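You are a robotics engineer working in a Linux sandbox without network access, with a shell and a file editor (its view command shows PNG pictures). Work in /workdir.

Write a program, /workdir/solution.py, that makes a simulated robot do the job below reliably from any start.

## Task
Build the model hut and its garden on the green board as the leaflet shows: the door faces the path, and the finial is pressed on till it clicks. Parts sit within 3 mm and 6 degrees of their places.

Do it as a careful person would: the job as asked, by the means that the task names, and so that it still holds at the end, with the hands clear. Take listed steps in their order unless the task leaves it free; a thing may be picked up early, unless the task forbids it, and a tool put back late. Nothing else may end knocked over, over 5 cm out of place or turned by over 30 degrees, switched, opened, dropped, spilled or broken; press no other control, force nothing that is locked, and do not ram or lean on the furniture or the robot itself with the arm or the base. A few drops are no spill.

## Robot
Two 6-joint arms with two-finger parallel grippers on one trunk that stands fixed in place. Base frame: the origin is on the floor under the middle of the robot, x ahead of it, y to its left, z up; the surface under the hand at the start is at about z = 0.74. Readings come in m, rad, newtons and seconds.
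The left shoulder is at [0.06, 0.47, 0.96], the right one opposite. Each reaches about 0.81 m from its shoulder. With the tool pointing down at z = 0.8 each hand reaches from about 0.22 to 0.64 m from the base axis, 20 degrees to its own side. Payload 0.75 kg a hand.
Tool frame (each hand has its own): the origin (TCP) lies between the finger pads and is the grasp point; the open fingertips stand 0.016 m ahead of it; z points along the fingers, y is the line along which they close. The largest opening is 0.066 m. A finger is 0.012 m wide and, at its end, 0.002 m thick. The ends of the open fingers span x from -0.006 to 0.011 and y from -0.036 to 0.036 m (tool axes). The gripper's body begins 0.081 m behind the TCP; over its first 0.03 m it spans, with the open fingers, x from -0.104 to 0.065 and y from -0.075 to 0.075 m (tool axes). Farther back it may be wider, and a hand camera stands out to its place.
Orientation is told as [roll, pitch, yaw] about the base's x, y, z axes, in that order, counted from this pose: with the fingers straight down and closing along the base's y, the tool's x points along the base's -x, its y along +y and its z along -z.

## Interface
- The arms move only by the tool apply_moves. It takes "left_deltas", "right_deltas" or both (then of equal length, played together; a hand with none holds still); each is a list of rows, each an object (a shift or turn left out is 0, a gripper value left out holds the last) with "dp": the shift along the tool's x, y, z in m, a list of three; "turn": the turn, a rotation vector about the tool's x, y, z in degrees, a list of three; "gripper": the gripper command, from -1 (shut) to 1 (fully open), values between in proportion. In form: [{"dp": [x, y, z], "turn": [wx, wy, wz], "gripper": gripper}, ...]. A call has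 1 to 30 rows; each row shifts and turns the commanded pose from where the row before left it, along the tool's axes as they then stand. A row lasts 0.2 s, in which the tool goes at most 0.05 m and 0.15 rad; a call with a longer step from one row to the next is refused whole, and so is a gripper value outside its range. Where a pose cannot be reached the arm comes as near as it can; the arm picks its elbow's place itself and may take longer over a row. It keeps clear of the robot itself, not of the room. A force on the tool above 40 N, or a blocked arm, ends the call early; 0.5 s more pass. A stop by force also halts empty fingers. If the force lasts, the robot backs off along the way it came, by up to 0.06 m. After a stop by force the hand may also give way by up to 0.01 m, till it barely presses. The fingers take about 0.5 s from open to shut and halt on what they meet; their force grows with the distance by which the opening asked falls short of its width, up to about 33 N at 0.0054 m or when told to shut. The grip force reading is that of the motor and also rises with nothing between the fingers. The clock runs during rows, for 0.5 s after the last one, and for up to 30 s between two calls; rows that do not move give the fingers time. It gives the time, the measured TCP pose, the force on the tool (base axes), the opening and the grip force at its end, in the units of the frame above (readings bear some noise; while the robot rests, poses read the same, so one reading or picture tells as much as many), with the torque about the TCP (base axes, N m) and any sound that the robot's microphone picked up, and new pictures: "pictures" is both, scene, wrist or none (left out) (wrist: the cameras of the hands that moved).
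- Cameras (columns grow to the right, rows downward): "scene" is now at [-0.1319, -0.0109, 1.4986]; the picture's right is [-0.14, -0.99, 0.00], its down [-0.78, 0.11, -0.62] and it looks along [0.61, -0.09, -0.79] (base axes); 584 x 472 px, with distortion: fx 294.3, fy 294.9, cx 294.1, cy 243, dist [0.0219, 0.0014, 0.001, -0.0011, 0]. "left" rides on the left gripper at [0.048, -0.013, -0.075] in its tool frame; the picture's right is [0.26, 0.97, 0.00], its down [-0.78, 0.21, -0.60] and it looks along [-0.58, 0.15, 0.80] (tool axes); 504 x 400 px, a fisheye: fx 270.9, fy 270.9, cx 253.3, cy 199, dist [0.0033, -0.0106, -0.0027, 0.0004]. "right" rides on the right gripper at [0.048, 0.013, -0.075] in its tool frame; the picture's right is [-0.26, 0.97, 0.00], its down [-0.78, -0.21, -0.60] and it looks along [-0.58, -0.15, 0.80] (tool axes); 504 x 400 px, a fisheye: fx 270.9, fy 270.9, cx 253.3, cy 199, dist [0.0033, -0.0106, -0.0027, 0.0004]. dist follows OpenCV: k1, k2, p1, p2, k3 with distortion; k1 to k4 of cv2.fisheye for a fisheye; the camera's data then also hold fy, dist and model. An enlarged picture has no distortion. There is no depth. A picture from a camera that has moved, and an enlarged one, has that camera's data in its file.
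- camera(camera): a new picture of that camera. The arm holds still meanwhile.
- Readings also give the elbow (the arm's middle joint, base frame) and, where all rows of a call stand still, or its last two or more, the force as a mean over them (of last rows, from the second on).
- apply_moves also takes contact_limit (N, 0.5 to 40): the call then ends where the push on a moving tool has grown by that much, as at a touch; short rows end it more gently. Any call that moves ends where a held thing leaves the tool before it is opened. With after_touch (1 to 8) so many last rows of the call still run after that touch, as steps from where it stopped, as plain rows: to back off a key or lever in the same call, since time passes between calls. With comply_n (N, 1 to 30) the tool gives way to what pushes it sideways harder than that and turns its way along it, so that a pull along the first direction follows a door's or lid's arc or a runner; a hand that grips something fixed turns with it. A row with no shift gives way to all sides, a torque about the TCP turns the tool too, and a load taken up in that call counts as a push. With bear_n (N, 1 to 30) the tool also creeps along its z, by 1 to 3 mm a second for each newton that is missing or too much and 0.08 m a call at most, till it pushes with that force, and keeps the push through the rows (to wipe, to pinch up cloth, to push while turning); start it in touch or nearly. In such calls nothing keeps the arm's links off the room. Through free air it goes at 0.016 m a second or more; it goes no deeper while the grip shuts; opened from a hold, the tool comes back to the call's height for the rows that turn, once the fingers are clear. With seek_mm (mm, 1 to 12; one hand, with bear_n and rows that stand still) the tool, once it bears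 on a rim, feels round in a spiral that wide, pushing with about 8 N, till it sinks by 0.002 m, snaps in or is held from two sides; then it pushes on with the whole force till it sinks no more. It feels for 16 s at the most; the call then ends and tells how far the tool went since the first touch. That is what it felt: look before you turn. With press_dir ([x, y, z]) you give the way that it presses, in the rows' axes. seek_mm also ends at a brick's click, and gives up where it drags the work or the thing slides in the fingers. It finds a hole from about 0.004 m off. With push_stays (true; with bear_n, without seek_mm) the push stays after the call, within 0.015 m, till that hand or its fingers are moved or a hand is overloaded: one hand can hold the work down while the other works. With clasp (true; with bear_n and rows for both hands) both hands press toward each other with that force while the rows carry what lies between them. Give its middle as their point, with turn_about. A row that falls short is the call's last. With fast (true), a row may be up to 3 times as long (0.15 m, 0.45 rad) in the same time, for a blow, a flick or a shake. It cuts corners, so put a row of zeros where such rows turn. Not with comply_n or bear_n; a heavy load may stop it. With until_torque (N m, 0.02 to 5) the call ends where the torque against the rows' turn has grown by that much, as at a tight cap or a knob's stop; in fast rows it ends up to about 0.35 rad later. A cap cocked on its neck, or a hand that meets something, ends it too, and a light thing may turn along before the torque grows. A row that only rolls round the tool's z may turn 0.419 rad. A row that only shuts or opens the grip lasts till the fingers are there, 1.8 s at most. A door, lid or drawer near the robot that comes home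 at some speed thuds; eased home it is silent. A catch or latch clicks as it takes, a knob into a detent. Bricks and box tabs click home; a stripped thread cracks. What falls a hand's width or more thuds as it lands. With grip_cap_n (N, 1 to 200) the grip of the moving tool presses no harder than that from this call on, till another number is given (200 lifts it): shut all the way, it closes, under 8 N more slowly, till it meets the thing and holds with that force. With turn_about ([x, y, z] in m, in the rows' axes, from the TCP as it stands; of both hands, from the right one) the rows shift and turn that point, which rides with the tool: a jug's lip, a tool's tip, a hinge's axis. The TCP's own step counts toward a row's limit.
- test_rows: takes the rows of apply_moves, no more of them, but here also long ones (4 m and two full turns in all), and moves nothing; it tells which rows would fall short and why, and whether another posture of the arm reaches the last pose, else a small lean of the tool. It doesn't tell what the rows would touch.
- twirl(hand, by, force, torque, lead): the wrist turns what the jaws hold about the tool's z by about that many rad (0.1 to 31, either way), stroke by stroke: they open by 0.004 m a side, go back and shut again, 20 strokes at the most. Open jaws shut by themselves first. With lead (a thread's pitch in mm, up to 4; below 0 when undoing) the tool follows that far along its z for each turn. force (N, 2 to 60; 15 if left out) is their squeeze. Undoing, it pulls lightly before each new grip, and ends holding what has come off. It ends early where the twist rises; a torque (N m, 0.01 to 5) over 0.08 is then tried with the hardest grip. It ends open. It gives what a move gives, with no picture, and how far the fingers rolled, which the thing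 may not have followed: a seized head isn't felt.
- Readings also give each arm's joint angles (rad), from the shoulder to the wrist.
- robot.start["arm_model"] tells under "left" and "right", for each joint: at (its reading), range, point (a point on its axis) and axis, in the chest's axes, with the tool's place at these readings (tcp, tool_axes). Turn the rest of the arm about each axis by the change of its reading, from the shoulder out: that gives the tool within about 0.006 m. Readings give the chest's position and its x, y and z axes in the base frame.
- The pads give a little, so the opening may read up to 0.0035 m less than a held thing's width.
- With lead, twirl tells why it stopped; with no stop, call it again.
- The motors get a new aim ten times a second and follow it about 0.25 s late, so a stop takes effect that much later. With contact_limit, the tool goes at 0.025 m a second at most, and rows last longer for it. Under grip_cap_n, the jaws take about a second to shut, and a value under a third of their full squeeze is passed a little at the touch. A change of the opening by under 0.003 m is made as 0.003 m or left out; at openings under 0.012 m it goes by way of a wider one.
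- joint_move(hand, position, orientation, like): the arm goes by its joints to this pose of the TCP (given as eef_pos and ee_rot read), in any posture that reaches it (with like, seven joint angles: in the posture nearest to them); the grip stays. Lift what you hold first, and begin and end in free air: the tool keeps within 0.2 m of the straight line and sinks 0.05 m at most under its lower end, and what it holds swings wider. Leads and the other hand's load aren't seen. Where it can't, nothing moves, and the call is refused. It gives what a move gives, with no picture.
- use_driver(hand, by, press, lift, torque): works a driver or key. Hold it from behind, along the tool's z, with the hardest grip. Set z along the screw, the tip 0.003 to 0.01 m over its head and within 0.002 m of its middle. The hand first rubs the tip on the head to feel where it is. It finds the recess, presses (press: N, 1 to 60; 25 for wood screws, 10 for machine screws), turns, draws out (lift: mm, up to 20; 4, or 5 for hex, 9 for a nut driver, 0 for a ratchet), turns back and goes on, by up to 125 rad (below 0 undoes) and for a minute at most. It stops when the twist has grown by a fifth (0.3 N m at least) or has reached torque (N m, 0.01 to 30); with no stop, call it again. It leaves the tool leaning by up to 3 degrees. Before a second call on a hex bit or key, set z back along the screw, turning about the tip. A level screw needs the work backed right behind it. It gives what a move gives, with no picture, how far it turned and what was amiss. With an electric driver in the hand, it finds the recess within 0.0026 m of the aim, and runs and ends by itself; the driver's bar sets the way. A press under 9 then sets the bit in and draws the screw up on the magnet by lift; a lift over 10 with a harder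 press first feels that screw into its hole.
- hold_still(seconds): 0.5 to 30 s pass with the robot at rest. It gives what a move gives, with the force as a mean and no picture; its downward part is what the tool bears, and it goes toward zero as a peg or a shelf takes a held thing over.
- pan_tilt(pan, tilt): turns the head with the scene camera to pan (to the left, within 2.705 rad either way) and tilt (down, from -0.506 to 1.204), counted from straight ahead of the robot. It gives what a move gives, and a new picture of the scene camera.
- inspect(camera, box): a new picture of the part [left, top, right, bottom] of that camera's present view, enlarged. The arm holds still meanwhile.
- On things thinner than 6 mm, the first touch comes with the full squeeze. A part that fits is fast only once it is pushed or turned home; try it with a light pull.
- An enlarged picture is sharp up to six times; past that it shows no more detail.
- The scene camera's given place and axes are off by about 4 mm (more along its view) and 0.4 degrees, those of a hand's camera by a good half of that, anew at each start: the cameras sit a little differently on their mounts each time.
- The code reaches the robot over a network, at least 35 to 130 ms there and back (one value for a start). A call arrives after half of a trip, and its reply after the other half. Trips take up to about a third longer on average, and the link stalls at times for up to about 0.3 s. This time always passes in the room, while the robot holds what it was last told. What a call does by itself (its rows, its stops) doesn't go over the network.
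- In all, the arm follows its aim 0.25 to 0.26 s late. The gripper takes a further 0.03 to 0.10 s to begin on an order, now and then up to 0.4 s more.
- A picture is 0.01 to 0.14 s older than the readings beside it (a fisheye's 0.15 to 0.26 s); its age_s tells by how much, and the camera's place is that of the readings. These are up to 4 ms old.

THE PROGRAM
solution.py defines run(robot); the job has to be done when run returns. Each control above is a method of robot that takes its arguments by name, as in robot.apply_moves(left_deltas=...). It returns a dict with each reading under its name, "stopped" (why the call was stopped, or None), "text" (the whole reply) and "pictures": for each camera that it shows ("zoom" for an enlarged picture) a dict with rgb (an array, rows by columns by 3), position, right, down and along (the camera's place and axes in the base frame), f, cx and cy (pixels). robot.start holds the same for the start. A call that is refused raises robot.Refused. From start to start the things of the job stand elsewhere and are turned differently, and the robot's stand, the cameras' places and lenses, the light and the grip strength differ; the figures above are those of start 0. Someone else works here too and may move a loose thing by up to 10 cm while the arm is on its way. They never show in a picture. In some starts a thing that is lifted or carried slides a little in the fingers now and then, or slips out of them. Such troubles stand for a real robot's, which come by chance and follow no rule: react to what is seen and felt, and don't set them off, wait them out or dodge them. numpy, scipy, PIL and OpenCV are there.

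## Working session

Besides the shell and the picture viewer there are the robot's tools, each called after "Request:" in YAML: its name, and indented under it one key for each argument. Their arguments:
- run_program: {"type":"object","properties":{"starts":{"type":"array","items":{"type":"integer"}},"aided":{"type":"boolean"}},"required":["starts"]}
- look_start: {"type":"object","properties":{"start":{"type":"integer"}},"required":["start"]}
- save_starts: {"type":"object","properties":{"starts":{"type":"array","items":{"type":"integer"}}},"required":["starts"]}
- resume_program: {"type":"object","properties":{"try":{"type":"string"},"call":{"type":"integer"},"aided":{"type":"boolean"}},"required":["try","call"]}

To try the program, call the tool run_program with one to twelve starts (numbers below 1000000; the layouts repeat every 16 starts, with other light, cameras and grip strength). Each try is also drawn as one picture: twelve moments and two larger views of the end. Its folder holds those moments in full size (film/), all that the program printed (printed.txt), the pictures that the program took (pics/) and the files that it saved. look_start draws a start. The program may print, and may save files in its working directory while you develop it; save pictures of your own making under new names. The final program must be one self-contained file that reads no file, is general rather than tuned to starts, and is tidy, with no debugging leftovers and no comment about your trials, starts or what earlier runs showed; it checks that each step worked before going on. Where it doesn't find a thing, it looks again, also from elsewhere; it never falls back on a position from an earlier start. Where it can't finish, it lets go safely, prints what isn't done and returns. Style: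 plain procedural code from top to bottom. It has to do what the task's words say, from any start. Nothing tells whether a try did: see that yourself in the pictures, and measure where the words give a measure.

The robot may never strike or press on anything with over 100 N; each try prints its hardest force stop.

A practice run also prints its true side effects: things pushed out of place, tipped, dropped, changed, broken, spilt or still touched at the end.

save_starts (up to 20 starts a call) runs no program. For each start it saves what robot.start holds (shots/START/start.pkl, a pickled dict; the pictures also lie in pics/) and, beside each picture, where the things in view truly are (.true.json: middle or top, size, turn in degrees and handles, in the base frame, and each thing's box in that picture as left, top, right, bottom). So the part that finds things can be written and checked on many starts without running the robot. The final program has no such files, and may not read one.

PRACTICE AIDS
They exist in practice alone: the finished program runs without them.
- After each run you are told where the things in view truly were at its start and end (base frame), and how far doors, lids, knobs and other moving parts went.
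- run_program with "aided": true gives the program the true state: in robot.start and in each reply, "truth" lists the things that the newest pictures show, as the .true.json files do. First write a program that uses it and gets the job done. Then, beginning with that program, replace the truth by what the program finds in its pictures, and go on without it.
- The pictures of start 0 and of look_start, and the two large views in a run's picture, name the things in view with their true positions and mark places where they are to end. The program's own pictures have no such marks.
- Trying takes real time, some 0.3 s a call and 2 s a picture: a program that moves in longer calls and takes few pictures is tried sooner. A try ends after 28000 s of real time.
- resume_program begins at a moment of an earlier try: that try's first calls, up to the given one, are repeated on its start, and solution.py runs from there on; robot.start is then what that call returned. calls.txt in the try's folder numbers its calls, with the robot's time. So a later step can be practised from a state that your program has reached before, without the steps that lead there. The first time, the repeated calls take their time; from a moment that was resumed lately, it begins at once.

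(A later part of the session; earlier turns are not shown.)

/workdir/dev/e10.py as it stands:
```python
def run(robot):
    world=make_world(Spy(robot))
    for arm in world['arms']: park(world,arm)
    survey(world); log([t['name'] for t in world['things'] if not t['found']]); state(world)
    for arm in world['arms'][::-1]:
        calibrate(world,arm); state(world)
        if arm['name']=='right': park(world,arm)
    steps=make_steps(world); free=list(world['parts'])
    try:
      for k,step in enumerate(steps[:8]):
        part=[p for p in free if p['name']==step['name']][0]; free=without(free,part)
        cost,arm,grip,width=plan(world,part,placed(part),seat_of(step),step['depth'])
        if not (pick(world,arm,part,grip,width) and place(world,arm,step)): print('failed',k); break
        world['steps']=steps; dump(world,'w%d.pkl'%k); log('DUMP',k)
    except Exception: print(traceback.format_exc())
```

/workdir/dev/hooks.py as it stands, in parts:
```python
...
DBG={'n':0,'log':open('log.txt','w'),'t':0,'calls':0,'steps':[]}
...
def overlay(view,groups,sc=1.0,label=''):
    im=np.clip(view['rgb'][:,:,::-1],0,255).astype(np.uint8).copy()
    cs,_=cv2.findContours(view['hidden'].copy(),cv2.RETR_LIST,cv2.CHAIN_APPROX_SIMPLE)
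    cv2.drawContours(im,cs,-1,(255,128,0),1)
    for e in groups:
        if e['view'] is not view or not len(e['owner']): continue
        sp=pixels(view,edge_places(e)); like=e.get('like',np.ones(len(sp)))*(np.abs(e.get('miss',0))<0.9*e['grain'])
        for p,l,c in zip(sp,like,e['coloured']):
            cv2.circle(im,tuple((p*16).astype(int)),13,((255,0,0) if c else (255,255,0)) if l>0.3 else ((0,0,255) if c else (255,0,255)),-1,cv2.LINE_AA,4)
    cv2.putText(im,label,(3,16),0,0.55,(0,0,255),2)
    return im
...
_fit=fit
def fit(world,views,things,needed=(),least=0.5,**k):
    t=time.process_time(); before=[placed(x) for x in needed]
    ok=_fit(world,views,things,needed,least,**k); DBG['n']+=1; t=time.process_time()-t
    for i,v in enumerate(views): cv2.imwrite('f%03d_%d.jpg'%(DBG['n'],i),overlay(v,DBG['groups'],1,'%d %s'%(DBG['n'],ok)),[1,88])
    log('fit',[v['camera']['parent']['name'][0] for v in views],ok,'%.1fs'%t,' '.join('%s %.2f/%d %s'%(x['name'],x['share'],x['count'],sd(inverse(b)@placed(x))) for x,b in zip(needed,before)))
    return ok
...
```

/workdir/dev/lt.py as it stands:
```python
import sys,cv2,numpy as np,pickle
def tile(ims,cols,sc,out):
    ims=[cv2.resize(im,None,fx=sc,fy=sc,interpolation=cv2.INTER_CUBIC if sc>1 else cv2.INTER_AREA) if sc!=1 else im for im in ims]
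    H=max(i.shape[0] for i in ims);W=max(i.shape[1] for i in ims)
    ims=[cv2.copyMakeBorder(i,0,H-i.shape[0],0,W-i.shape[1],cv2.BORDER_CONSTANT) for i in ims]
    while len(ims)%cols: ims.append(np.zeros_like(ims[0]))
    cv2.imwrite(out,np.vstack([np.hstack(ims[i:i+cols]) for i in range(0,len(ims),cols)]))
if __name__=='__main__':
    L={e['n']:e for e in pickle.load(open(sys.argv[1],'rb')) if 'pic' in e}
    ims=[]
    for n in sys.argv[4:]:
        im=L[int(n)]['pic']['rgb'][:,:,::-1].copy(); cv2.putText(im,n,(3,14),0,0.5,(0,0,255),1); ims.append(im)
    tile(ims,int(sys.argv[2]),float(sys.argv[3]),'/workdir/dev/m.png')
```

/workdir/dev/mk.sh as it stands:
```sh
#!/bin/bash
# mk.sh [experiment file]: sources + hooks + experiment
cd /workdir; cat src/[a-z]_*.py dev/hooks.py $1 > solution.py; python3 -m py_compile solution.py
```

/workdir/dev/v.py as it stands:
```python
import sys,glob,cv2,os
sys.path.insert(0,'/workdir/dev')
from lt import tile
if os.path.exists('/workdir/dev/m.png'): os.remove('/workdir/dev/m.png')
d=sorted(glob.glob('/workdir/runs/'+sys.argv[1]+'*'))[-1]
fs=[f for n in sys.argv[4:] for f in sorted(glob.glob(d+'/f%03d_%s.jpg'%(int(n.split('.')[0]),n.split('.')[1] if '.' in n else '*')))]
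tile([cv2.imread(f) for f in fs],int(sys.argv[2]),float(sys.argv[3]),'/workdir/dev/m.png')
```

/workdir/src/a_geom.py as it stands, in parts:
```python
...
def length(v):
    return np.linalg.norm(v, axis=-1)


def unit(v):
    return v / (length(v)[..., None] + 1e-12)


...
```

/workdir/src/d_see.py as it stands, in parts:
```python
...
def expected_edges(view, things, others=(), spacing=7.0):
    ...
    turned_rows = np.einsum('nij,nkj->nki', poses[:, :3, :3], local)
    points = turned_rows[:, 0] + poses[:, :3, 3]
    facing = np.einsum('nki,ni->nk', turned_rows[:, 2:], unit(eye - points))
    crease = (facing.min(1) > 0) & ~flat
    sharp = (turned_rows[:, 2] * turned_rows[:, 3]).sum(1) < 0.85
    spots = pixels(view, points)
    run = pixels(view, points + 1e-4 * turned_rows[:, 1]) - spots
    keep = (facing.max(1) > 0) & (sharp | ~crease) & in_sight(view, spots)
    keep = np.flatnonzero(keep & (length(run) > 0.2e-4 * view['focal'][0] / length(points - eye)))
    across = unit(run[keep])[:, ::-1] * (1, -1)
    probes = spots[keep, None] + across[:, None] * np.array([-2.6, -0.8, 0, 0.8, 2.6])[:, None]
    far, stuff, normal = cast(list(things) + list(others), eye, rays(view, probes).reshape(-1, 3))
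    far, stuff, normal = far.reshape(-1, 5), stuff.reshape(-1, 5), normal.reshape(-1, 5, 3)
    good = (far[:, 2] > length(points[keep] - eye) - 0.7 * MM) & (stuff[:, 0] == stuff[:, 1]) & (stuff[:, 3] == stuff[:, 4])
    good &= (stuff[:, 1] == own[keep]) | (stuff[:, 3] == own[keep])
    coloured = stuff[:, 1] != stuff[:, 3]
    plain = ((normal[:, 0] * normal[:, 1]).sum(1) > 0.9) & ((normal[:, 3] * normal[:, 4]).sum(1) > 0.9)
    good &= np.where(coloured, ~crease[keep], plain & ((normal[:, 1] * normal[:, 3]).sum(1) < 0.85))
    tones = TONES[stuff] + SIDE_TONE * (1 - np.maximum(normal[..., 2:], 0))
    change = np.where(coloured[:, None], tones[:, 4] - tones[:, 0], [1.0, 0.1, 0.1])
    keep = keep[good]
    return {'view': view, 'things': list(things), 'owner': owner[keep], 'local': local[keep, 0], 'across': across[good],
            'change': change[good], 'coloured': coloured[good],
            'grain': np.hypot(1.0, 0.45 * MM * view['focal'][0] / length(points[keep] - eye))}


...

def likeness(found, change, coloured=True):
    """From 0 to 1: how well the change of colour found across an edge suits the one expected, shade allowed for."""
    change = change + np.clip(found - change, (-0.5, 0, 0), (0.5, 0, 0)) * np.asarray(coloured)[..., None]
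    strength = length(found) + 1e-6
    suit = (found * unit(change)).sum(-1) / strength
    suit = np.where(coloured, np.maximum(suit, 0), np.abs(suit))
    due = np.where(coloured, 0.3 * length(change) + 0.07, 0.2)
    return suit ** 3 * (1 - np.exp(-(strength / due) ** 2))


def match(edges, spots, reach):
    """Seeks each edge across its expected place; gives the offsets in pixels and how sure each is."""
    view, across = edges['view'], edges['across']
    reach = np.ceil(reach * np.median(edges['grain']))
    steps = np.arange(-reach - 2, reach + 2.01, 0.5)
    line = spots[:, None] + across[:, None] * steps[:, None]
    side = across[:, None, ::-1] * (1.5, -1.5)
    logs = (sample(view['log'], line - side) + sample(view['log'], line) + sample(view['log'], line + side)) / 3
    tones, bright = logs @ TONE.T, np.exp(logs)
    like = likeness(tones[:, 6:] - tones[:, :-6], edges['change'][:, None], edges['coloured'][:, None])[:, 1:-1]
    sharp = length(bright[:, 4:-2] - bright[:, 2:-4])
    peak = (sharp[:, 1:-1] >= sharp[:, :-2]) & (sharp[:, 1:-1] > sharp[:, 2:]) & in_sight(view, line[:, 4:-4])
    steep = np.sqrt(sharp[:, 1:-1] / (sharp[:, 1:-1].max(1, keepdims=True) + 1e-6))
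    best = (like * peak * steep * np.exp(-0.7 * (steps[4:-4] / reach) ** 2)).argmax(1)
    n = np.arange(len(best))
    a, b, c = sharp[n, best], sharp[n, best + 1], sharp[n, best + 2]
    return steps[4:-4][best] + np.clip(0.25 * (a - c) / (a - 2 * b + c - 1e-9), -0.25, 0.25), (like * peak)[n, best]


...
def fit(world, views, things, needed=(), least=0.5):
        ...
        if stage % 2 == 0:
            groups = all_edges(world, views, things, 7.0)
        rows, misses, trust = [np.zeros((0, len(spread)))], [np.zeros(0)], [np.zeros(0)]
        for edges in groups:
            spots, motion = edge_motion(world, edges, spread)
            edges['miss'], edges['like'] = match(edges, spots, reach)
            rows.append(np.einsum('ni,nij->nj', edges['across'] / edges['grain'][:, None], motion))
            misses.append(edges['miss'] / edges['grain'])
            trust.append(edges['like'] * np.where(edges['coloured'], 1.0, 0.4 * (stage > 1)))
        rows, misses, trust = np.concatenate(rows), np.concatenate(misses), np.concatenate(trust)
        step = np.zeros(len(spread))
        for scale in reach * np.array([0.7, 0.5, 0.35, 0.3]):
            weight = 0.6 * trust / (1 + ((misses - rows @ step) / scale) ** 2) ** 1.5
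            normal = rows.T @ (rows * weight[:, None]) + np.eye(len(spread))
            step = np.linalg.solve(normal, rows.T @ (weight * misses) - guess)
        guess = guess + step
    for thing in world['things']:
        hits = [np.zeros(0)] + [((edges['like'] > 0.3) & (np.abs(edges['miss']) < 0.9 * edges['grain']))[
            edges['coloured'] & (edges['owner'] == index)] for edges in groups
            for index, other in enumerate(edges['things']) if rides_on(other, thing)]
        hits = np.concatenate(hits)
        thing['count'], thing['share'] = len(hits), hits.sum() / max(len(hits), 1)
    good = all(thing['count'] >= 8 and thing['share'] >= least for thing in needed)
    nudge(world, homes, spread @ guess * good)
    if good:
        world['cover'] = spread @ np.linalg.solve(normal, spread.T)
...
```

```bash
cd /workdir; grep -v '  cr' runs/013_start2/log.txt | cut -c1-190; tail -12 runs/013_start2/log.txt | cut -c1-150
```

```text
1 c5 t8 fit ['s'] True 0.2s board 0.97/373 [0.4 -10.6 0.0][0.0 -0.0 3.0]
2 c6 t8 fit ['s'] True 0.4s rack 0.90/627 [0.0 -0.5 -0.0][0.0 -0.0 -1.7]
3 c7 t8 fit ['s'] True 0.2s tray 0.92/349 [0.8 -2.4 -0.0][0.0 0.0 2.2]
4 c8 t8 fit ['s'] True 0.2s leaflet 0.49/150 [-1.4 0.4 0.0][0.0 -0.0 -0.3]
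4 c8 t8 []
4 c8 t8 left dq [0 0 0 0 0 0] +- [16 8 8 40 30 35] cam [0.0 0.0 0.0][0.0 0.0 0.0] +- [1.8 1.8 2.5] wob [0.0 0.0 0.0][0.0 0.0 0.0]
4 c8 t8 right dq [0 0 0 0 0 0] +- [16 8 8 40 30 35] cam [0.0 0.0 0.0][0.0 0.0 0.0] +- [1.8 1.8 2.5] wob [0.0 0.0 0.0][0.0 0.0 0.0]
4 c8 t8 head [-0.5 -6.1 18.3][-0.8 -0.1 0.1] board [435.6 53.0 740.0][0.0 -0.0 -85.2] rack [399.8 353.5 740.0][0.0 -0.0 -89.8] [422.1 -254.6 740.0][0.0 -0.0 -93.3]
5 c10 t30 fit ['r'] True 0.3s board 0.98/247 [-0.8 -0.1 0.0][-0.0 -0.0 -0.0]
6 c12 t33 fit ['r'] True 0.3s board 0.98/280 [-0.3 0.2 -0.0][-0.0 0.0 0.0]
7 c15 t42 fit ['r'] True 0.3s board 0.99/280 [-0.9 -0.2 0.0][0.0 -0.0 -0.2]
8 c18 t52 fit ['r'] True 0.1s 
9 c20 t57 fit ['r'] True 0.2s 
10 c22 t59 fit ['r'] True 0.2s 
11 c25 t67 fit ['r'] True 0.2s board 0.99/257 [0.0 0.1 -0.0][0.0 0.0 0.0]
12 c28 t75 fit ['r'] True 0.2s board 0.96/274 [0.1 -0.1 0.0][-0.0 -0.0 -0.0]
12 c28 t75 left dq [0 0 0 0 0 0] +- [16 8 8 40 30 35] cam [0.0 0.0 0.0][0.0 0.0 0.0] +- [1.8 1.8 2.5] wob [0.0 0.0 0.0][0.0 0.0 0.0]
12 c28 t75 right dq [-16 -2 4 43 -32 -26] +- [3 2 3 1 1 5] cam [-0.7 -0.7 2.2][-0.1 0.0 0.0] +- [0.3 0.3 0.5] wob [0.1 -0.2 0.1][0.0 -0.0 0.0]
12 c28 t75 head [-5.3 -5.3 18.1][-0.8 0.1 0.3] board [435.4 55.5 739.9][0.0 -0.0 -85.4] rack [400.9 356.2 740.0][0.0 -0.0 -90.0] [420.4 -251.9 740.1][-0.0 0.0 -93.6]
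13 c31 t85 fit ['l'] True 0.4s board 0.95/230 [-0.6 -0.7 -0.0][-0.0 0.0 0.1]
14 c33 t88 fit ['l'] True 0.3s board 0.94/260 [0.1 0.1 -0.0][0.0 0.0 -0.0]
15 c36 t96 fit ['l'] True 0.3s board 0.99/251 [-0.6 -0.7 -0.0][-0.0 -0.0 0.1]
16 c39 t107 fit ['l'] True 0.4s 
17 c41 t112 fit ['l'] True 0.2s 
18 c43 t114 fit ['l'] True 0.2s 
19 c46 t124 fit ['l'] True 0.2s board 0.98/257 [0.4 0.3 0.0][-0.0 -0.0 -0.1]
20 c49 t132 fit ['l'] True 0.2s board 0.99/282 [0.1 -0.0 -0.0][-0.0 -0.0 0.0]
20 c49 t132 left dq [27 6 -5 -38 10 4] +- [1 2 3 1 1 5] cam [0.4 0.8 2.3][-0.4 0.0 -0.0] +- [0.3 0.3 0.4] wob [0.4 0.3 0.1][-0.0 -0.0 -0.0]
20 c49 t132 right dq [-12 -2 5 44 -32 -29] +- [1 2 3 1 1 5] cam [-0.8 -0.5 1.8][-0.1 -0.0 -0.0] +- [0.3 0.3 0.5] wob [0.0 -0.0 0.0][0.0 -0.0 0.0]
20 c49 t132 head [-2.8 -4.5 16.3][-0.8 -0.2 -0.0] board [432.8 56.7 739.8][-0.0 0.0 -85.1] rack [396.3 357.3 739.9][-0.0 0.0 -89.7] [419.4 -250.8 740.3][-0.0 0.0 -93.2]
20 c49 t132 > pick left post tilt -18
21 c54 t138 fit ['l', 'l', 's'] True 1.1s post 0.96/113 [-0.8 -1.9 -0.2][0.0 -0.0 0.1]
21 c54 t138 > line_up [2.9 -3.7 42.2][-1.1 -0.3 0.1]
21 c56 t143 < line_up True [-1.2 -2.3 17.4][-0.0 0.1 0.0]
22 c59 t143 fit ['l', 'l', 's'] True 0.7s post 0.93/130 [-0.0 -0.1 -0.0][-0.0 0.0 -0.0]
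23 c77 t160 fit ['l', 'l', 's'] True 1.1s post 0.96/123 [0.0 0.9 0.3][0.5 -0.1 -0.3]
23 c77 t160 < pick True w19.3 [1.1 0.5 -0.2][-0.4 0.2 0.4]
23 c77 t160 > place post
24 c81 t167 fit ['l', 'l', 's'] True 0.9s post 0.96/200 [-0.0 -1.3 -0.6][-0.4 -0.0 -0.1] board 0.93/664 [0.1 -0.4 0.0][-0.0 -0.0 0.0]
24 c81 t167 > line_up [2.4 3.9 22.2][0.9 -0.9 -0.6]
24 c83 t170 < line_up True [0.7 -1.6 9.2][-0.4 -0.2 0.1]
25 c86 t170 fit ['l', 'l', 's'] True 0.6s post 0.92/191 [0.1 -0.1 -0.2][-0.0 -0.1 -0.1] board 0.89/567 [0.0 0.0 -0.0][-0.0 0.0 -0.0]
25 c86 t170 > peck [0.6 -1.5 9.1][-0.4 -0.1 0.0]
25 c97 t182 < peck True [0.2 -0.7 -5.7][-0.3 0.3 0.3]
25 c97 t182 > push_home 
25 c100 t185 < push_home -0.0003 [0.8 -0.9 -10.3][-0.2 0.3 0.3]
26 c105 t189 fit ['l', 'l', 's'] True 0.9s post 0.94/175 [0.1 0.2 -0.4][-0.2 -0.0 0.2] board 0.92/824 [0.1 -0.0 0.0][-0.0 -0.0 0.0]
26 c105 t189 < place True [-0.1 0.2 -0.4][-0.2 -0.0 0.2]
26 c105 t189 DUMP 0
26 c105 t189 > pick left post tilt 6
27 c110 t198 fit ['l', 'l', 's'] True 1.1s post 0.62/168 [-0.3 -0.3 -0.0][-0.0 0.0 0.1]
27 c110 t198 > line_up [0.3 -1.5 47.5][-0.8 -0.4 0.1]
27 c111 t202 < line_up True [-0.7 -1.1 12.4][0.3 -0.1 -0.4]
28 c114 t202 fit ['l', 'l', 's'] True 0.6s post 0.58/180 [0.0 -0.0 -0.0][-0.0 0.0 0.0]
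29 c132 t218 fit ['l', 'l', 's'] True 1.0s post 0.88/110 [0.4 1.1 0.1][0.5 -0.3 0.3]
29 c132 t218 < pick True w19.1 [-1.6 0.2 -0.7][0.3 -1.3 -0.2]
29 c132 t218 > place post
30 c136 t224 fit ['l', 'l', 's'] True 0.8s post 0.69/151 [0.3 -0.8 -0.1][-0.6 -0.2 0.1] board 0.92/613 [-0.0 0.1 -0.0][-0.0 0.0 -0.0]
30 c136 t224 > line_up [0.3 -0.5 26.1][-0.0 -0.4 0.4]
30 c137 t227 < line_up True [0.8 -0.0 7.4][0.0 -0.0 -0.5]
31 c140 t227 fit ['l', 'l', 's'] True 0.5s post 0.51/156 [-0.0 -0.1 -0.1][-0.0 -0.0 0.0] board 0.96/499 [0.0 -0.0 -0.0][0.0 0.0 -0.0]
31 c140 t227 > peck [0.7 0.3 7.5][-0.0 -0.0 -0.5]
31 c148 t236 < peck True [0.3 0.1 -5.2][0.4 0.5 -0.0]
31 c148 t236 > push_home 
31 c151 t239 < push_home -0.0004 [1.7 -0.5 -10.4][0.4 0.6 0.0]
32 c156 t242 fit ['l', 'l', 's'] True 0.8s post 0.81/209 [0.0 0.4 -0.4][-0.2 0.1 0.2] board 0.89/777 [0.0 0.1 -0.0][-0.0 0.0 -0.0]
32 c156 t242 < place True [-0.0 0.3 -0.4][-0.2 0.1 0.3]
32 c156 t242 DUMP 1
32 c156 t242 > pick left post tilt 6
33 c161 t248 fit ['l', 'l', 's'] True 1.0s post 0.77/166 [-0.1 0.1 -0.0][-0.0 0.0 0.0]
33 c161 t248 > line_up [0.5 -0.1 47.5][-0.8 -0.8 0.1]
33 c162 t251 < line_up True [0.4 -2.6 14.1][-0.1 0.3 -0.1]
34 c165 t251 fit ['l', 'l', 's'] True 0.6s post 0.69/179 [0.0 -0.0 -0.0][-0.0 0.0 0.0]
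35 c178 t263 fit ['l', 'l', 's'] True 1.0s post 0.85/119 [0.3 1.9 0.4][0.8 -0.3 0.2]
35 c178 t263 < pick True w19.1 [-0.0 0.2 -0.3][0.3 -1.7 -0.2]
35 c178 t263 > place post
36 c182 t269 fit ['l', 'l', 's'] True 0.9s post 0.51/186 [-0.3 -0.7 -0.8][-0.6 -0.1 0.0] board 0.96/771 [0.1 -0.1 0.0][-0.0 0.0 0.0]
36 c182 t269 > line_up [-0.2 2.7 20.7][0.3 -0.0 -0.3]
36 c183 t272 < line_up True [1.5 0.9 8.9][0.2 -0.0 0.2]
37 c186 t272 fit ['l', 'l', 's'] False 0.6s post 0.46/172 [0.0 0.0 0.0][0.0 0.0 0.0] board 0.94/656 [0.0 0.0 0.0][0.0 0.0 0.0]
38 c186 t272 fit ['l', 'l', 's'] False 0.9s post 0.45/176 [0.0 0.0 0.0][0.0 0.0 0.0] board 0.94/656 [0.0 0.0 0.0][0.0 0.0 0.0]
39 c186 t272 fit ['l', 'l', 's'] False 1.0s post 0.45/172 [0.0 0.0 0.0][0.0 0.0 0.0] board 0.94/654 [0.0 0.0 0.0][0.0 0.0 0.0]
39 c186 t272 < place False 
34 c173 t260   cr [0.7 -0.2 5.0] left [2.0 -0.5 0.9] sl [1 -12 -8 -2 4 1] F [1 0 -8] w19.1
34 c174 t262   cr [2.0 -0.5 1.2] left [0.1 -0.2 0.2] sl [1 -9 -8 -2 4 3] F [-2 -1 -6] w19.1
35 c178 t263 fit ['l', 'l', 's'] True 1.0s post 0.85/119 [0.3 1.9 0.4][0.8 -0.3 0.2]
35 c178 t263 < pick True w19.1 [-0.0 0.2 -0.3][0.3 -1.7 -0.2]
35 c178 t263 > place post
36 c182 t269 fit ['l', 'l', 's'] True 0.9s post 0.51/186 [-0.3 -0.7 -0.8][-0.6 -0.1 0.0] board 0.96/771 [0.1 -0.1 0.0][-0.0 0.0 0.0]
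36 c182 t269 > line_up [-0.2 2.7 20.7][0.3 -0.0 -0.3]
36 c183 t272 < line_up True [1.5 0.9 8.9][0.2 -0.0 0.2]
37 c186 t272 fit ['l', 'l', 's'] False 0.6s post 0.46/172 [0.0 0.0 0.0][0.0 0.0 0.0] board 0.94/656 [0.0 0.0 0.0][0.0 0.0 0.0]
38 c186 t272 fit ['l', 'l', 's'] False 0.9s post 0.45/176 [0.0 0.0 0.0][0.0 0.0 0.0] board 0.94/656 [0.0 0.0 0.0][0.0 0.0 0.0]
39 c186 t272 fit ['l', 'l', 's'] False 1.0s post 0.45/172 [0.0 0.0 0.0][0.0 0.0 0.0] board 0.94/654 [0.0 0.0 0.0][0.0 0.0 0.0]
39 c186 t272 < place False 
```

```bash
cd /workdir; python3 dev/v.py 013 3 0.9 37 28
```

```text
(no output)
```

View /workdir/dev/m.png

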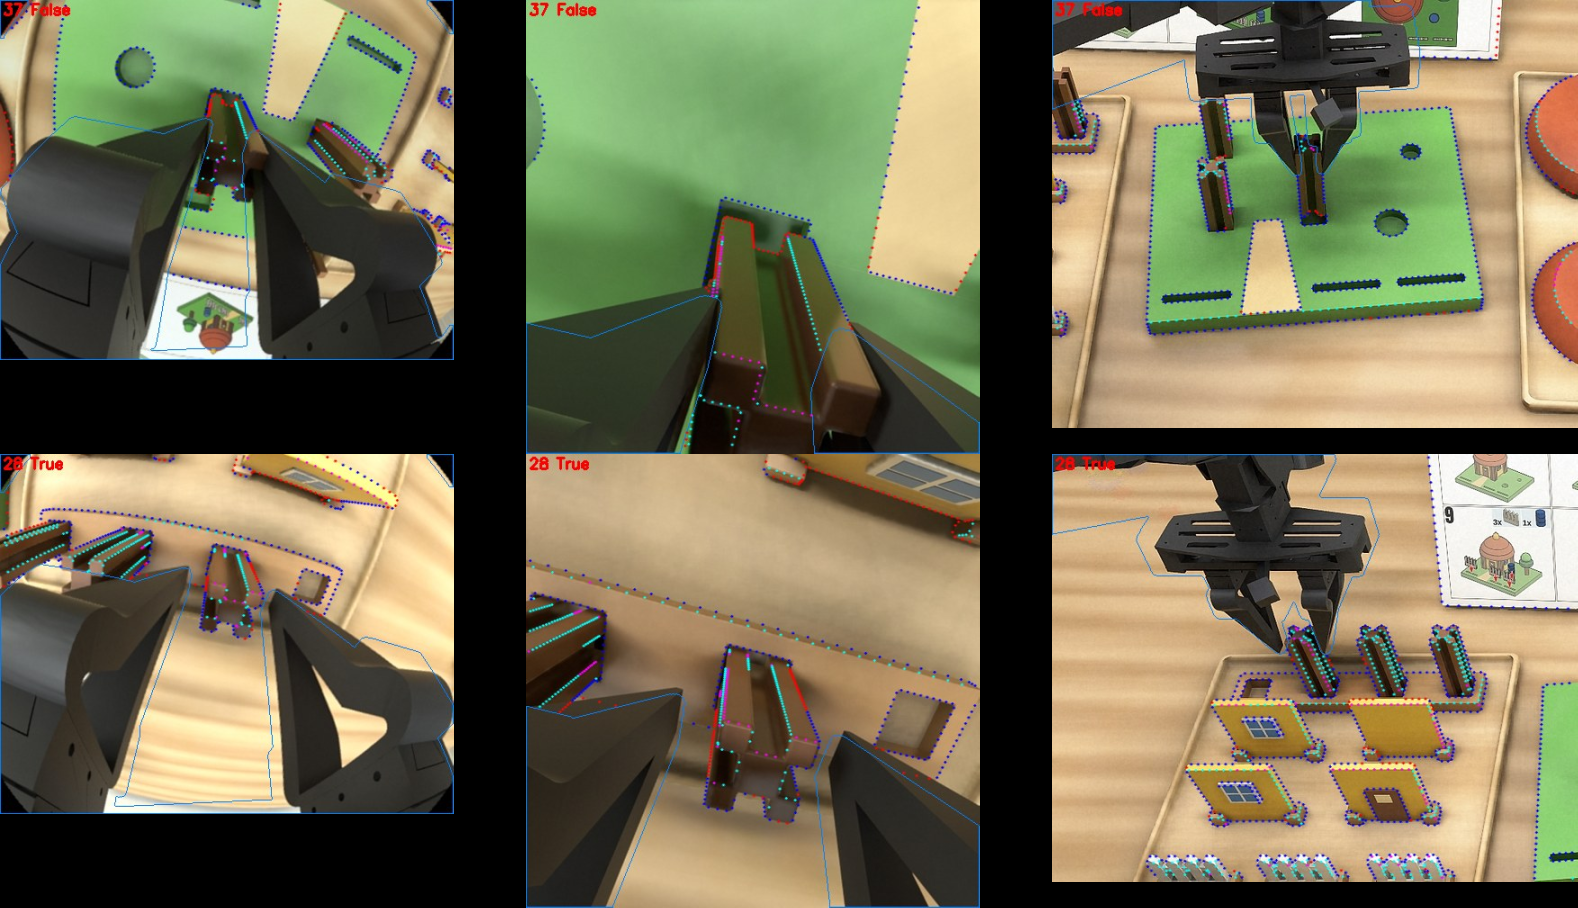

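```bash
cd /workdir; python3 - <<'E'
p='/workdir/src/d_see.py'; s=open(p).read()
s=s.replace('''    keep = np.flatnonzero(keep & (length(run) > 0.2e-4 * view['focal'][0] / length(points - eye)))
''','''    shown = length(run) * length(points - eye) / (1e-4 * view['focal'][0])
    keep = np.flatnonzero(keep & (shown > 0.15) & (1.3 * shown > np.arange(len(run)) * 0.618 % 1))
''')
s=s.replace('''def match(edges, spots, reach):
    """Seeks each edge across its expected place; gives the offsets in pixels and how sure each is."""''','''def match(edges, spots, reach, any_edge):
    """Seeks each edge across its expected place; gives the offsets in pixels and how sure each is.
    An edge that doesn't show the expected colours counts only with the weight any_edge."""''')
s=s.replace('''    like = likeness(tones[:, 6:] - tones[:, :-6], edges['change'][:, None], edges['coloured'][:, None])[:, 1:-1]
''','''    found = (tones[:, 6:] - tones[:, :-6])[:, 1:-1]
    like = np.maximum(likeness(found, edges['change'][:, None]) * edges['coloured'][:, None],
                      any_edge * (1 - np.exp(-(length(found) / 0.2) ** 2)))
''')
old=s[s.index("def likeness("):s.index("def match(")]
new='''def likeness(found, change):
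    """From 0 to 1: how well the change of colour found across an edge suits the one expected, shade allowed for."""
    change = change + np.clip(found - change, (-0.5, 0, 0), (0.5, 0, 0))
    strength = length(found) + 1e-6
    suit = np.maximum((found * unit(change)).sum(-1) / strength, 0)
    return suit ** 3 * (1 - np.exp(-(strength / (0.3 * length(change) + 0.07)) ** 2))


'''
s=s.replace(old,new)
s=s.replace("match(edges, spots, reach)\n","match(edges, spots, reach, 0.3 * (stage > 1))\n")
s=s.replace("trust.append(edges['like'] * np.where(edges['coloured'], 1.0, 0.4 * (stage > 1)))","trust.append(edges['like'])")
s=s.replace("""    change = np.where(coloured[:, None], tones[:, 4] - tones[:, 0], [1.0, 0.1, 0.1])
""","""    change = tones[:, 4] - tones[:, 0]
""")
s=s.replace("[((edges['like'] > 0.3) & (np.abs(edges['miss']) < 0.9 * edges['grain']))[","[(np.minimum(edges['like'] / 0.45, 1) * (np.abs(edges['miss']) < 0.9 * edges['grain']))[")
open(p,'w').write(s)
p='/workdir/dev/hooks.py'; s=open(p).read()
s=s.replace("if l>0.3 else","if l>0.2 else")
s=s.replace("""    ok=_fit(world,views,things,needed,least,**k)""","""    r=world.pop('robot'); keep=pickle.dumps((world,[{**v,'rgb':v['rgb'].astype(np.uint8),'log':None,'blurred':{}} for v in views],things,needed,least)); world['robot']=r
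    ok=_fit(world,views,things,needed,least,**k)
    if (not ok or any(x['share']<0.6 for x in needed)) and DBG.setdefault('kept',0)<6: DBG['kept']+=1; open('k%03d.pkl'%(DBG['n']+1),'wb').write(keep)
    pass""")
open(p,'w').write(s)
E
grep -n "like" src/d_see.py | head -30; dev/mk.sh dev/e10.py; grep -A14 '> peck' runs/013_start2/log.txt | cut -c1-120 | head -36
```

```text
52:            local = np.concatenate([flat, np.ones_like(flat[..., :1])], -1)
283:def likeness(found, change):
302:    like = np.maximum(likeness(found, edges['change'][:, None]) * edges['coloured'][:, None],
307:    best = (like * peak * steep * np.exp(-0.7 * (steps[4:-4] / reach) ** 2)).argmax(1)
310:    return steps[4:-4][best] + np.clip(0.25 * (a - c) / (a - 2 * b + c - 1e-9), -0.25, 0.25), (like * peak)[n, best]
319:    suit = np.clip((found * change).sum(-1) / (0.8 * length(change) ** 2 + 0.05), 0, 1) * likeness(found, change)
379:            edges['miss'], edges['like'] = match(edges, spots, reach, 0.3 * (stage > 1))
382:            trust.append(edges['like'])
391:        hits = [np.zeros(0)] + [(np.minimum(edges['like'] / 0.45, 1) * (np.abs(edges['miss']) < 0.9 * edges['grain']))[
25 c86 t170 > peck [0.6 -1.5 9.1][-0.4 -0.1 0.0]
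25 c87 t172   cr [-0.6 1.5 -2.0] left [-1.5 -0.7 -0.5] sl [3 10 8 -2 -0 3] F [4 -4 3] w19.3
25 c88 t173   cr [-1.5 -0.7 -2.0] left [-0.3 -1.0 1.1] sl [-3 13 -1 1 -3 -3] F [-7 6 3] w19.3
25 c89 t174   cr [-0.3 -1.0 -2.0] left [-1.1 0.2 -0.7] sl [-3 13 1 0 -4 -3] F [-3 3 4] w19.3
25 c90 t175   cr [-1.1 0.2 -1.8] left [0.2 0.5 0.7] sl [-3 13 -3 -1 -4 -3] F [-8 8 3] w19.3
25 c91 t176   cr [0.2 0.5 0.7] left [0.6 0.4 -0.0] sl [3 10 -6 1 4 1] F [-12 10 -0] w19.3
25 c92 t177   cr [0.6 0.4 -0.0] left [0.4 0.5 -0.0] sl [3 9 2 -2 -4 3] F [-5 4 2] w19.3
25 c93 t178   cr [0.4 0.5 -0.0] left [0.3 0.5 -0.0] sl [3 8 2 -2 -3 3] F [-4 3 2] w19.3
25 c94 t179   cr [0.3 0.5 -0.0] left [-0.3 0.1 0.2] sl [3 4 6 -2 -4 3] F [1 -0 2] w19.3
25 c95 t180   cr [-0.3 0.1 -3.0] left [-1.0 0.8 -1.4] sl [1 6 12 -3 -7 4] F [5 -4 4] w19.3
25 c96 t181   cr [-0.0 0.0 -3.0] left [0.6 -0.0 -0.4] sl [1 11 8 -2 -6 3] F [1 -1 2] w19.3
25 c97 t182   cr [-0.0 0.0 -3.0] left [0.2 -0.1 -0.1] sl [1 14 2 -1 -4 2] F [-3 2 4] w19.3
25 c97 t182 < peck True [0.2 -0.7 -5.7][-0.3 0.3 0.3]
25 c97 t182 > push_home 
25 c98 t183   cr [0.0 0.0 -5.8] left [-0.4 -0.0 -1.2] sl [2 14 2 -1 -6 4] F [-5 4 6] w19.3
--
31 c140 t227 > peck [0.7 0.3 7.5][-0.0 -0.0 -0.5]
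31 c141 t229   cr [-0.7 -0.3 -2.0] left [-0.4 -0.6 0.2] sl [-1 12 8 -2 -4 -3] F [-0 1 4] w19.1
31 c142 t230   cr [-0.4 -0.6 -2.0] left [0.2 -0.9 1.7] sl [-3 13 2 -2 -4 -3] F [-5 4 3] w19.1
31 c143 t231   cr [0.2 -0.9 -0.1] left [0.3 -0.9 0.1] sl [-3 12 4 -2 -4 -3] F [-5 4 3] w19.1
31 c144 t232   cr [0.3 -0.9 0.1] left [-0.3 -0.8 0.5] sl [-3 12 7 2 -4 -3] F [-4 4 4] w19.1
31 c145 t233   cr [-0.3 -0.8 0.5] left [-0.7 0.5 0.7] sl [-3 13 7 1 -4 -3] F [3 -2 4] w19.1
31 c146 t234   cr [-0.7 0.5 0.7] left [1.6 -1.0 1.2] sl [-0 10 -6 2 4 -2] F [-17 14 0] w19.1
31 c147 t235   cr [1.6 -1.0 -3.0] left [-0.3 -0.2 -0.9] sl [1 16 -10 2 4 -1] F [-18 14 2] w19.1
31 c148 t236   cr [-0.0 -0.0 -3.0] left [0.0 0.2 0.4] sl [1 13 -8 2 2 -1] F [-12 9 2] w19.1
31 c148 t236 < peck True [0.3 0.1 -5.2][0.4 0.5 -0.0]
31 c148 t236 > push_home 
31 c149 t237   cr [0.0 0.0 -6.0] left [-0.6 0.2 -0.8] sl [1 12 -5 1 -5 -0] F [-15 12 4] w19.1
31 c150 t238   cr [-0.3 0.1 -3.0] left [-1.1 0.5 -3.0] sl [2 16 -7 2 -5 1] F [-13 10 7] w19.1
31 c151 t239   cr [-0.7 0.3 -3.0] left [-0.8 0.3 -3.0] sl [2 16 -7 2 -6 2] F [-12 9 7] w19.1
31 c151 t239 < push_home -0.0004 [1.7 -0.5 -10.4][0.4 0.6 0.0]
```

Request:
run_program:
  starts: [2]

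```text
start 2: the program ran to its end; ended at 452 s after 365 calls; force stops 0; side effects: hut wall b is still touched; picture: runs/014_start2/film.png
truly, at the start (base frame, m): green garden board middle [0.43, 0.054, 0.75], turned -85.0 degrees; grooved corner post middle [0.52, 0.445, 0.784], turned -90.0 degrees; grooved corner post middle [0.52, 0.385, 0.784], turned -90.0 degrees; grooved corner post middle [0.52, 0.325, 0.784], turned -90.0 degrees; grooved corner post middle [0.52, 0.265, 0.784], turned -90.0 degrees; plain wall panel middle [0.455, 0.3, 0.779], turned -90.0 degrees; window wall panel middle [0.39, 0.41, 0.779], turned -90.0 degrees; window wall panel middle [0.455, 0.41, 0.779], turned -90.0 degrees; door wall panel middle [0.39, 0.3, 0.779], turned -90.0 degrees; large roof tier middle [0.508, -0.203, 0.765], turned -94.0 degrees; medium roof tier middle [0.343, -0.188, 0.761], turned -94.0 degrees; small roof tier middle [0.302, -0.322, 0.763], turned -94.0 degrees; tree trunk middle [0.544, -0.346, 0.791], turned -94.0 degrees; wide tree crown middle [0.411, -0.339, 0.756], turned -94.0 degrees; small tree crown middle [0.487, -0.342, 0.758], turned -94.0 degrees; rain barrel middle [0.27, 0.41, 0.765], turned -90.0 degrees
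truly, at the end (base frame, m): green garden board middle [0.43, 0.054, 0.75], turned -85.0 degrees; grooved corner post middle [0.416, 0.127, 0.79], turned -175.0 degrees; grooved corner post middle [0.492, 0.132, 0.79], turned -85.0 degrees; grooved corner post middle [0.422, 0.051, 0.79], turned -85.0 degrees; grooved corner post middle [0.498, 0.057, 0.79], turned 94.0 degrees; plain wall panel middle [0.454, 0.3, 0.779], turned -90.0 degrees; window wall panel middle [0.389, 0.41, 0.779], turned -90.0 degrees; window wall panel middle [0.461, 0.055, 0.82], turned 5.0 degrees; door wall panel middle [0.418, 0.09, 0.795], turned -86.0 degrees; large roof tier middle [0.508, -0.203, 0.765], turned -94.0 degrees; medium roof tier middle [0.343, -0.188, 0.761], turned -94.0 degrees; small roof tier middle [0.302, -0.322, 0.763], turned -94.0 degrees; tree trunk middle [0.544, -0.346, 0.791], turned -94.0 degrees; wide tree crown middle [0.411, -0.339, 0.756], turned -94.0 degrees; small tree crown middle [0.487, -0.342, 0.758], turned -94.0 degrees; rain barrel middle [0.269, 0.41, 0.765], turned -90.0 degrees
failed 5
```

```bash
cd /workdir; L=runs/014_start2/log.txt; grep -E 'peck|push_home|< place|< pick|False|DUMP' $L | grep -v '> push' | cut -c1-130; awk '/> place window/{f=1} f' $L | tail -32 | cut -c1-120
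```

```text
23 c73 t155 < pick True w19.3 [1.0 0.5 -0.2][-0.3 -0.1 0.2]
25 c82 t166 > peck [-2.1 2.1 6.4][-0.2 -0.2 -0.2]
25 c90 t175 < peck True [-0.2 -0.3 -4.7][-0.3 -0.7 0.2]
25 c93 t178 < push_home -0.0003 [0.1 -0.5 -10.3][-0.3 -0.6 0.0]
26 c98 t181 < place True [-0.3 0.1 -0.5][-0.2 -0.0 0.1]
26 c98 t181 DUMP 0
29 c120 t206 < pick True w19.1 [-0.7 0.1 -0.7][0.1 -0.3 -0.1]
31 c128 t214 > peck [0.9 2.3 5.6][0.0 -0.2 0.1]
31 c134 t221 < peck True [1.1 -0.3 -4.2][0.5 0.5 0.4]
31 c138 t225 < push_home 0.0002 [2.1 -1.0 -9.8][0.5 0.5 0.4]
32 c143 t228 < place True [0.1 0.2 -0.3][-0.2 -0.0 0.1]
32 c143 t228 DUMP 1
35 c170 t253 < pick True w19.1 [-0.0 0.1 0.4][0.2 -0.7 -0.1]
37 c178 t262 > peck [-0.0 1.5 6.0][-0.2 0.2 0.4]
37 c192 t276 < peck True [0.8 -0.5 -5.2][0.4 0.6 0.7]
37 c195 t279 < push_home 0.0000 [1.4 -0.9 -10.0][0.5 0.8 0.6]
38 c200 t283 < place True [0.1 0.3 -0.1][-0.2 0.0 0.0]
38 c200 t283 DUMP 2
41 c221 t306 < pick True w19.1 [-1.3 0.2 0.4][-0.3 -0.3 0.2]
43 c230 t318 > peck [2.2 2.1 8.0][-0.1 0.1 -0.0]
43 c244 t333 < peck True [0.6 -0.4 -5.3][0.2 0.4 0.1]
43 c247 t336 < push_home -0.0001 [1.2 -0.8 -10.1][0.2 0.5 0.5]
44 c252 t339 < place True [0.2 0.2 -0.1][-0.2 0.1 0.1]
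44 c252 t339 DUMP 3
47 c273 t361 < pick True w5.0 [0.6 0.1 0.2][-0.1 0.2 -0.0]
49 c281 t369 > peck [1.2 1.1 7.0][0.0 0.0 0.4]
49 c288 t376 < peck True [0.8 -0.6 -4.5][0.4 0.5 0.8]
49 c303 t391 < push_home -0.0003 [1.9 -2.2 -70.3][-0.0 0.0 1.1]
50 c308 t395 < place True [0.3 0.4 0.2][-0.2 0.2 0.6]
50 c308 t395 DUMP 4
53 c330 t416 < pick True w5.0 [1.0 -0.0 0.3][0.1 0.3 0.0]
55 c338 t426 > peck [2.8 2.5 3.3][0.2 0.0 0.4]
55 c341 t430 < peck False [-0.5 -0.2 -0.7][0.1 0.0 0.7]
56 c349 t435 > peck [-0.3 -0.5 8.7][-0.3 0.0 0.1]
56 c356 t443 < peck True [-2.1 2.7 -7.8][-0.0 0.3 0.5]
56 c365 t452 < push_home 0.0258 [0.5 0.4 -44.2][-1.0 -0.5 0.8]
56 c365 t452 < place False 
55 c339 t427   cr [-2.8 -2.5 -1.8] left [-0.9 -0.6 -0.9] sl [-3 -11 8 -1 -4 -3] F [15 -18 0] w5.0
55 c340 t428   cr [-0.9 -0.6 -0.9] left [0.6 -0.6 1.9] sl [-3 -9 8 -1 -4 -3] F [19 -22 1] w5.0
55 c341 t430   cr [0.0 -0.0 -3.0] left [-0.1 0.8 -2.7] sl [-1 -10 16 -0 -11 -2] F [18 -20 1] w5.0
55 c341 t430 < peck False [-0.5 -0.2 -0.7][0.1 0.0 0.7]
55 c342 t430   cr [0.5 0.2 6.7] left [-0.3 0.4 -3.2] sl [2 -2 -3 -1 0 2] F [-8 8 -6] w5.0
55 c343 t432   cr [-0.3 0.4 -3.2] left [-0.3 0.6 -1.5] sl [1 -8 9 -0 -5 1] F [15 -17 1] w5.0
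55 c344 t432   cr [-0.3 0.6 -1.5] left [-0.3 0.6 -1.6] sl [2 -10 9 -0 -5 1] F [13 -16 2] w5.0
55 c345 t433   cr [-0.3 0.6 -1.6] left [-0.4 0.5 -1.6] sl [2 -12 9 -0 -4 2] F [13 -17 1] w5.0
55 c345 t433 > line_up [0.3 -0.5 7.6][-0.0 -0.1 0.6]
55 c346 t435 < line_up True [-0.2 -0.0 8.4][-0.3 0.0 0.1]
56 c349 t435 fit ['l', 'l', 's'] True 0.6s window wall 0.96/123 [-0.1 0.0 -0.1][0.0 -0.0 -0.0] board 0.93/912 [0.0 0.0 -
56 c349 t435 > peck [-0.3 -0.5 8.7][-0.3 0.0 0.1]
56 c350 t437   cr [0.3 0.5 -2.0] left [-0.1 0.7 -1.7] sl [3 -11 8 -2 -4 -2] F [16 -17 2] w5.0
56 c351 t438   cr [-0.1 0.7 -2.0] left [0.3 -0.6 0.6] sl [3 -13 8 1 -4 -1] F [16 -20 2] w5.0
56 c352 t439   cr [0.3 -0.6 -2.0] left [0.5 -1.5 2.0] sl [3 -9 8 -1 -4 -2] F [17 -20 2] w5.0
56 c353 t440   cr [0.5 -1.5 -0.3] left [-0.2 -0.4 -0.4] sl [-2 -2 8 0 -4 -3] F [8 -10 1] w5.0
56 c354 t441   cr [-0.2 -0.4 -0.4] left [-1.2 0.3 -0.3] sl [-3 -3 -5 0 -4 -3] F [11 -12 2] w5.0
56 c355 t442   cr [-1.2 0.3 -0.3] left [1.5 -2.2 5.3] sl [-3 -13 8 -3 -4 -3] F [20 -22 0] w5.0
56 c356 t443   cr [0.0 -0.0 -3.0] left [0.6 -0.6 1.0] sl [-0 -13 5 -3 -4 -2] F [19 -21 0] w5.0
56 c356 t443 < peck True [-2.1 2.7 -7.8][-0.0 0.3 0.5]
56 c356 t443 > push_home 
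56 c357 t444   cr [0.0 0.0 -6.0] left [1.4 -1.2 0.9] sl [0 -10 1 -2 -3 -1] F [20 -23 0] w5.0
56 c358 t445   cr [0.7 -0.6 -6.0] left [0.9 -0.5 0.1] sl [2 -7 2 -1 -2 -1] F [19 -22 -0] w5.0
56 c359 t446   cr [0.8 -0.5 -6.0] left [1.1 -0.7 1.5] sl [3 -3 3 -1 -3 -1] F [18 -21 -0] w5.0
56 c360 t447   cr [1.0 -0.6 -6.0] left [0.5 0.1 -0.7] sl [3 3 6 -0 -5 -0] F [12 -14 0] w5.0
56 c361 t448   cr [0.7 -0.3 -6.0] left [-1.3 1.9 -6.1] sl [3 21 -7 -0 -2 -1] F [-2 1 3] w5.0
56 c362 t449   cr [-0.3 0.8 -6.0] left [-0.3 0.2 -3.2] sl [2 16 -6 -0 -2 -0] F [-15 16 -1] w5.0
56 c363 t450   cr [-0.3 0.5 -6.0] left [-0.4 0.3 -3.2] sl [3 18 -7 -0 -5 -0] F [-14 14 0] w5.0
56 c364 t451   cr [-0.3 0.4 -6.0] left [-0.8 0.8 -2.7] sl [1 15 -5 0 -5 -2] F [-15 15 1] w5.0
56 c365 t452   cr [-0.6 0.6 -6.0] left [-2.0 1.8 -4.1] sl [-1 16 -7 0 -2 -2] F [-8 9 2] w5.0
56 c365 t452 < push_home 0.0258 [0.5 0.4 -44.2][-1.0 -0.5 0.8]
56 c365 t452 < place False 
```

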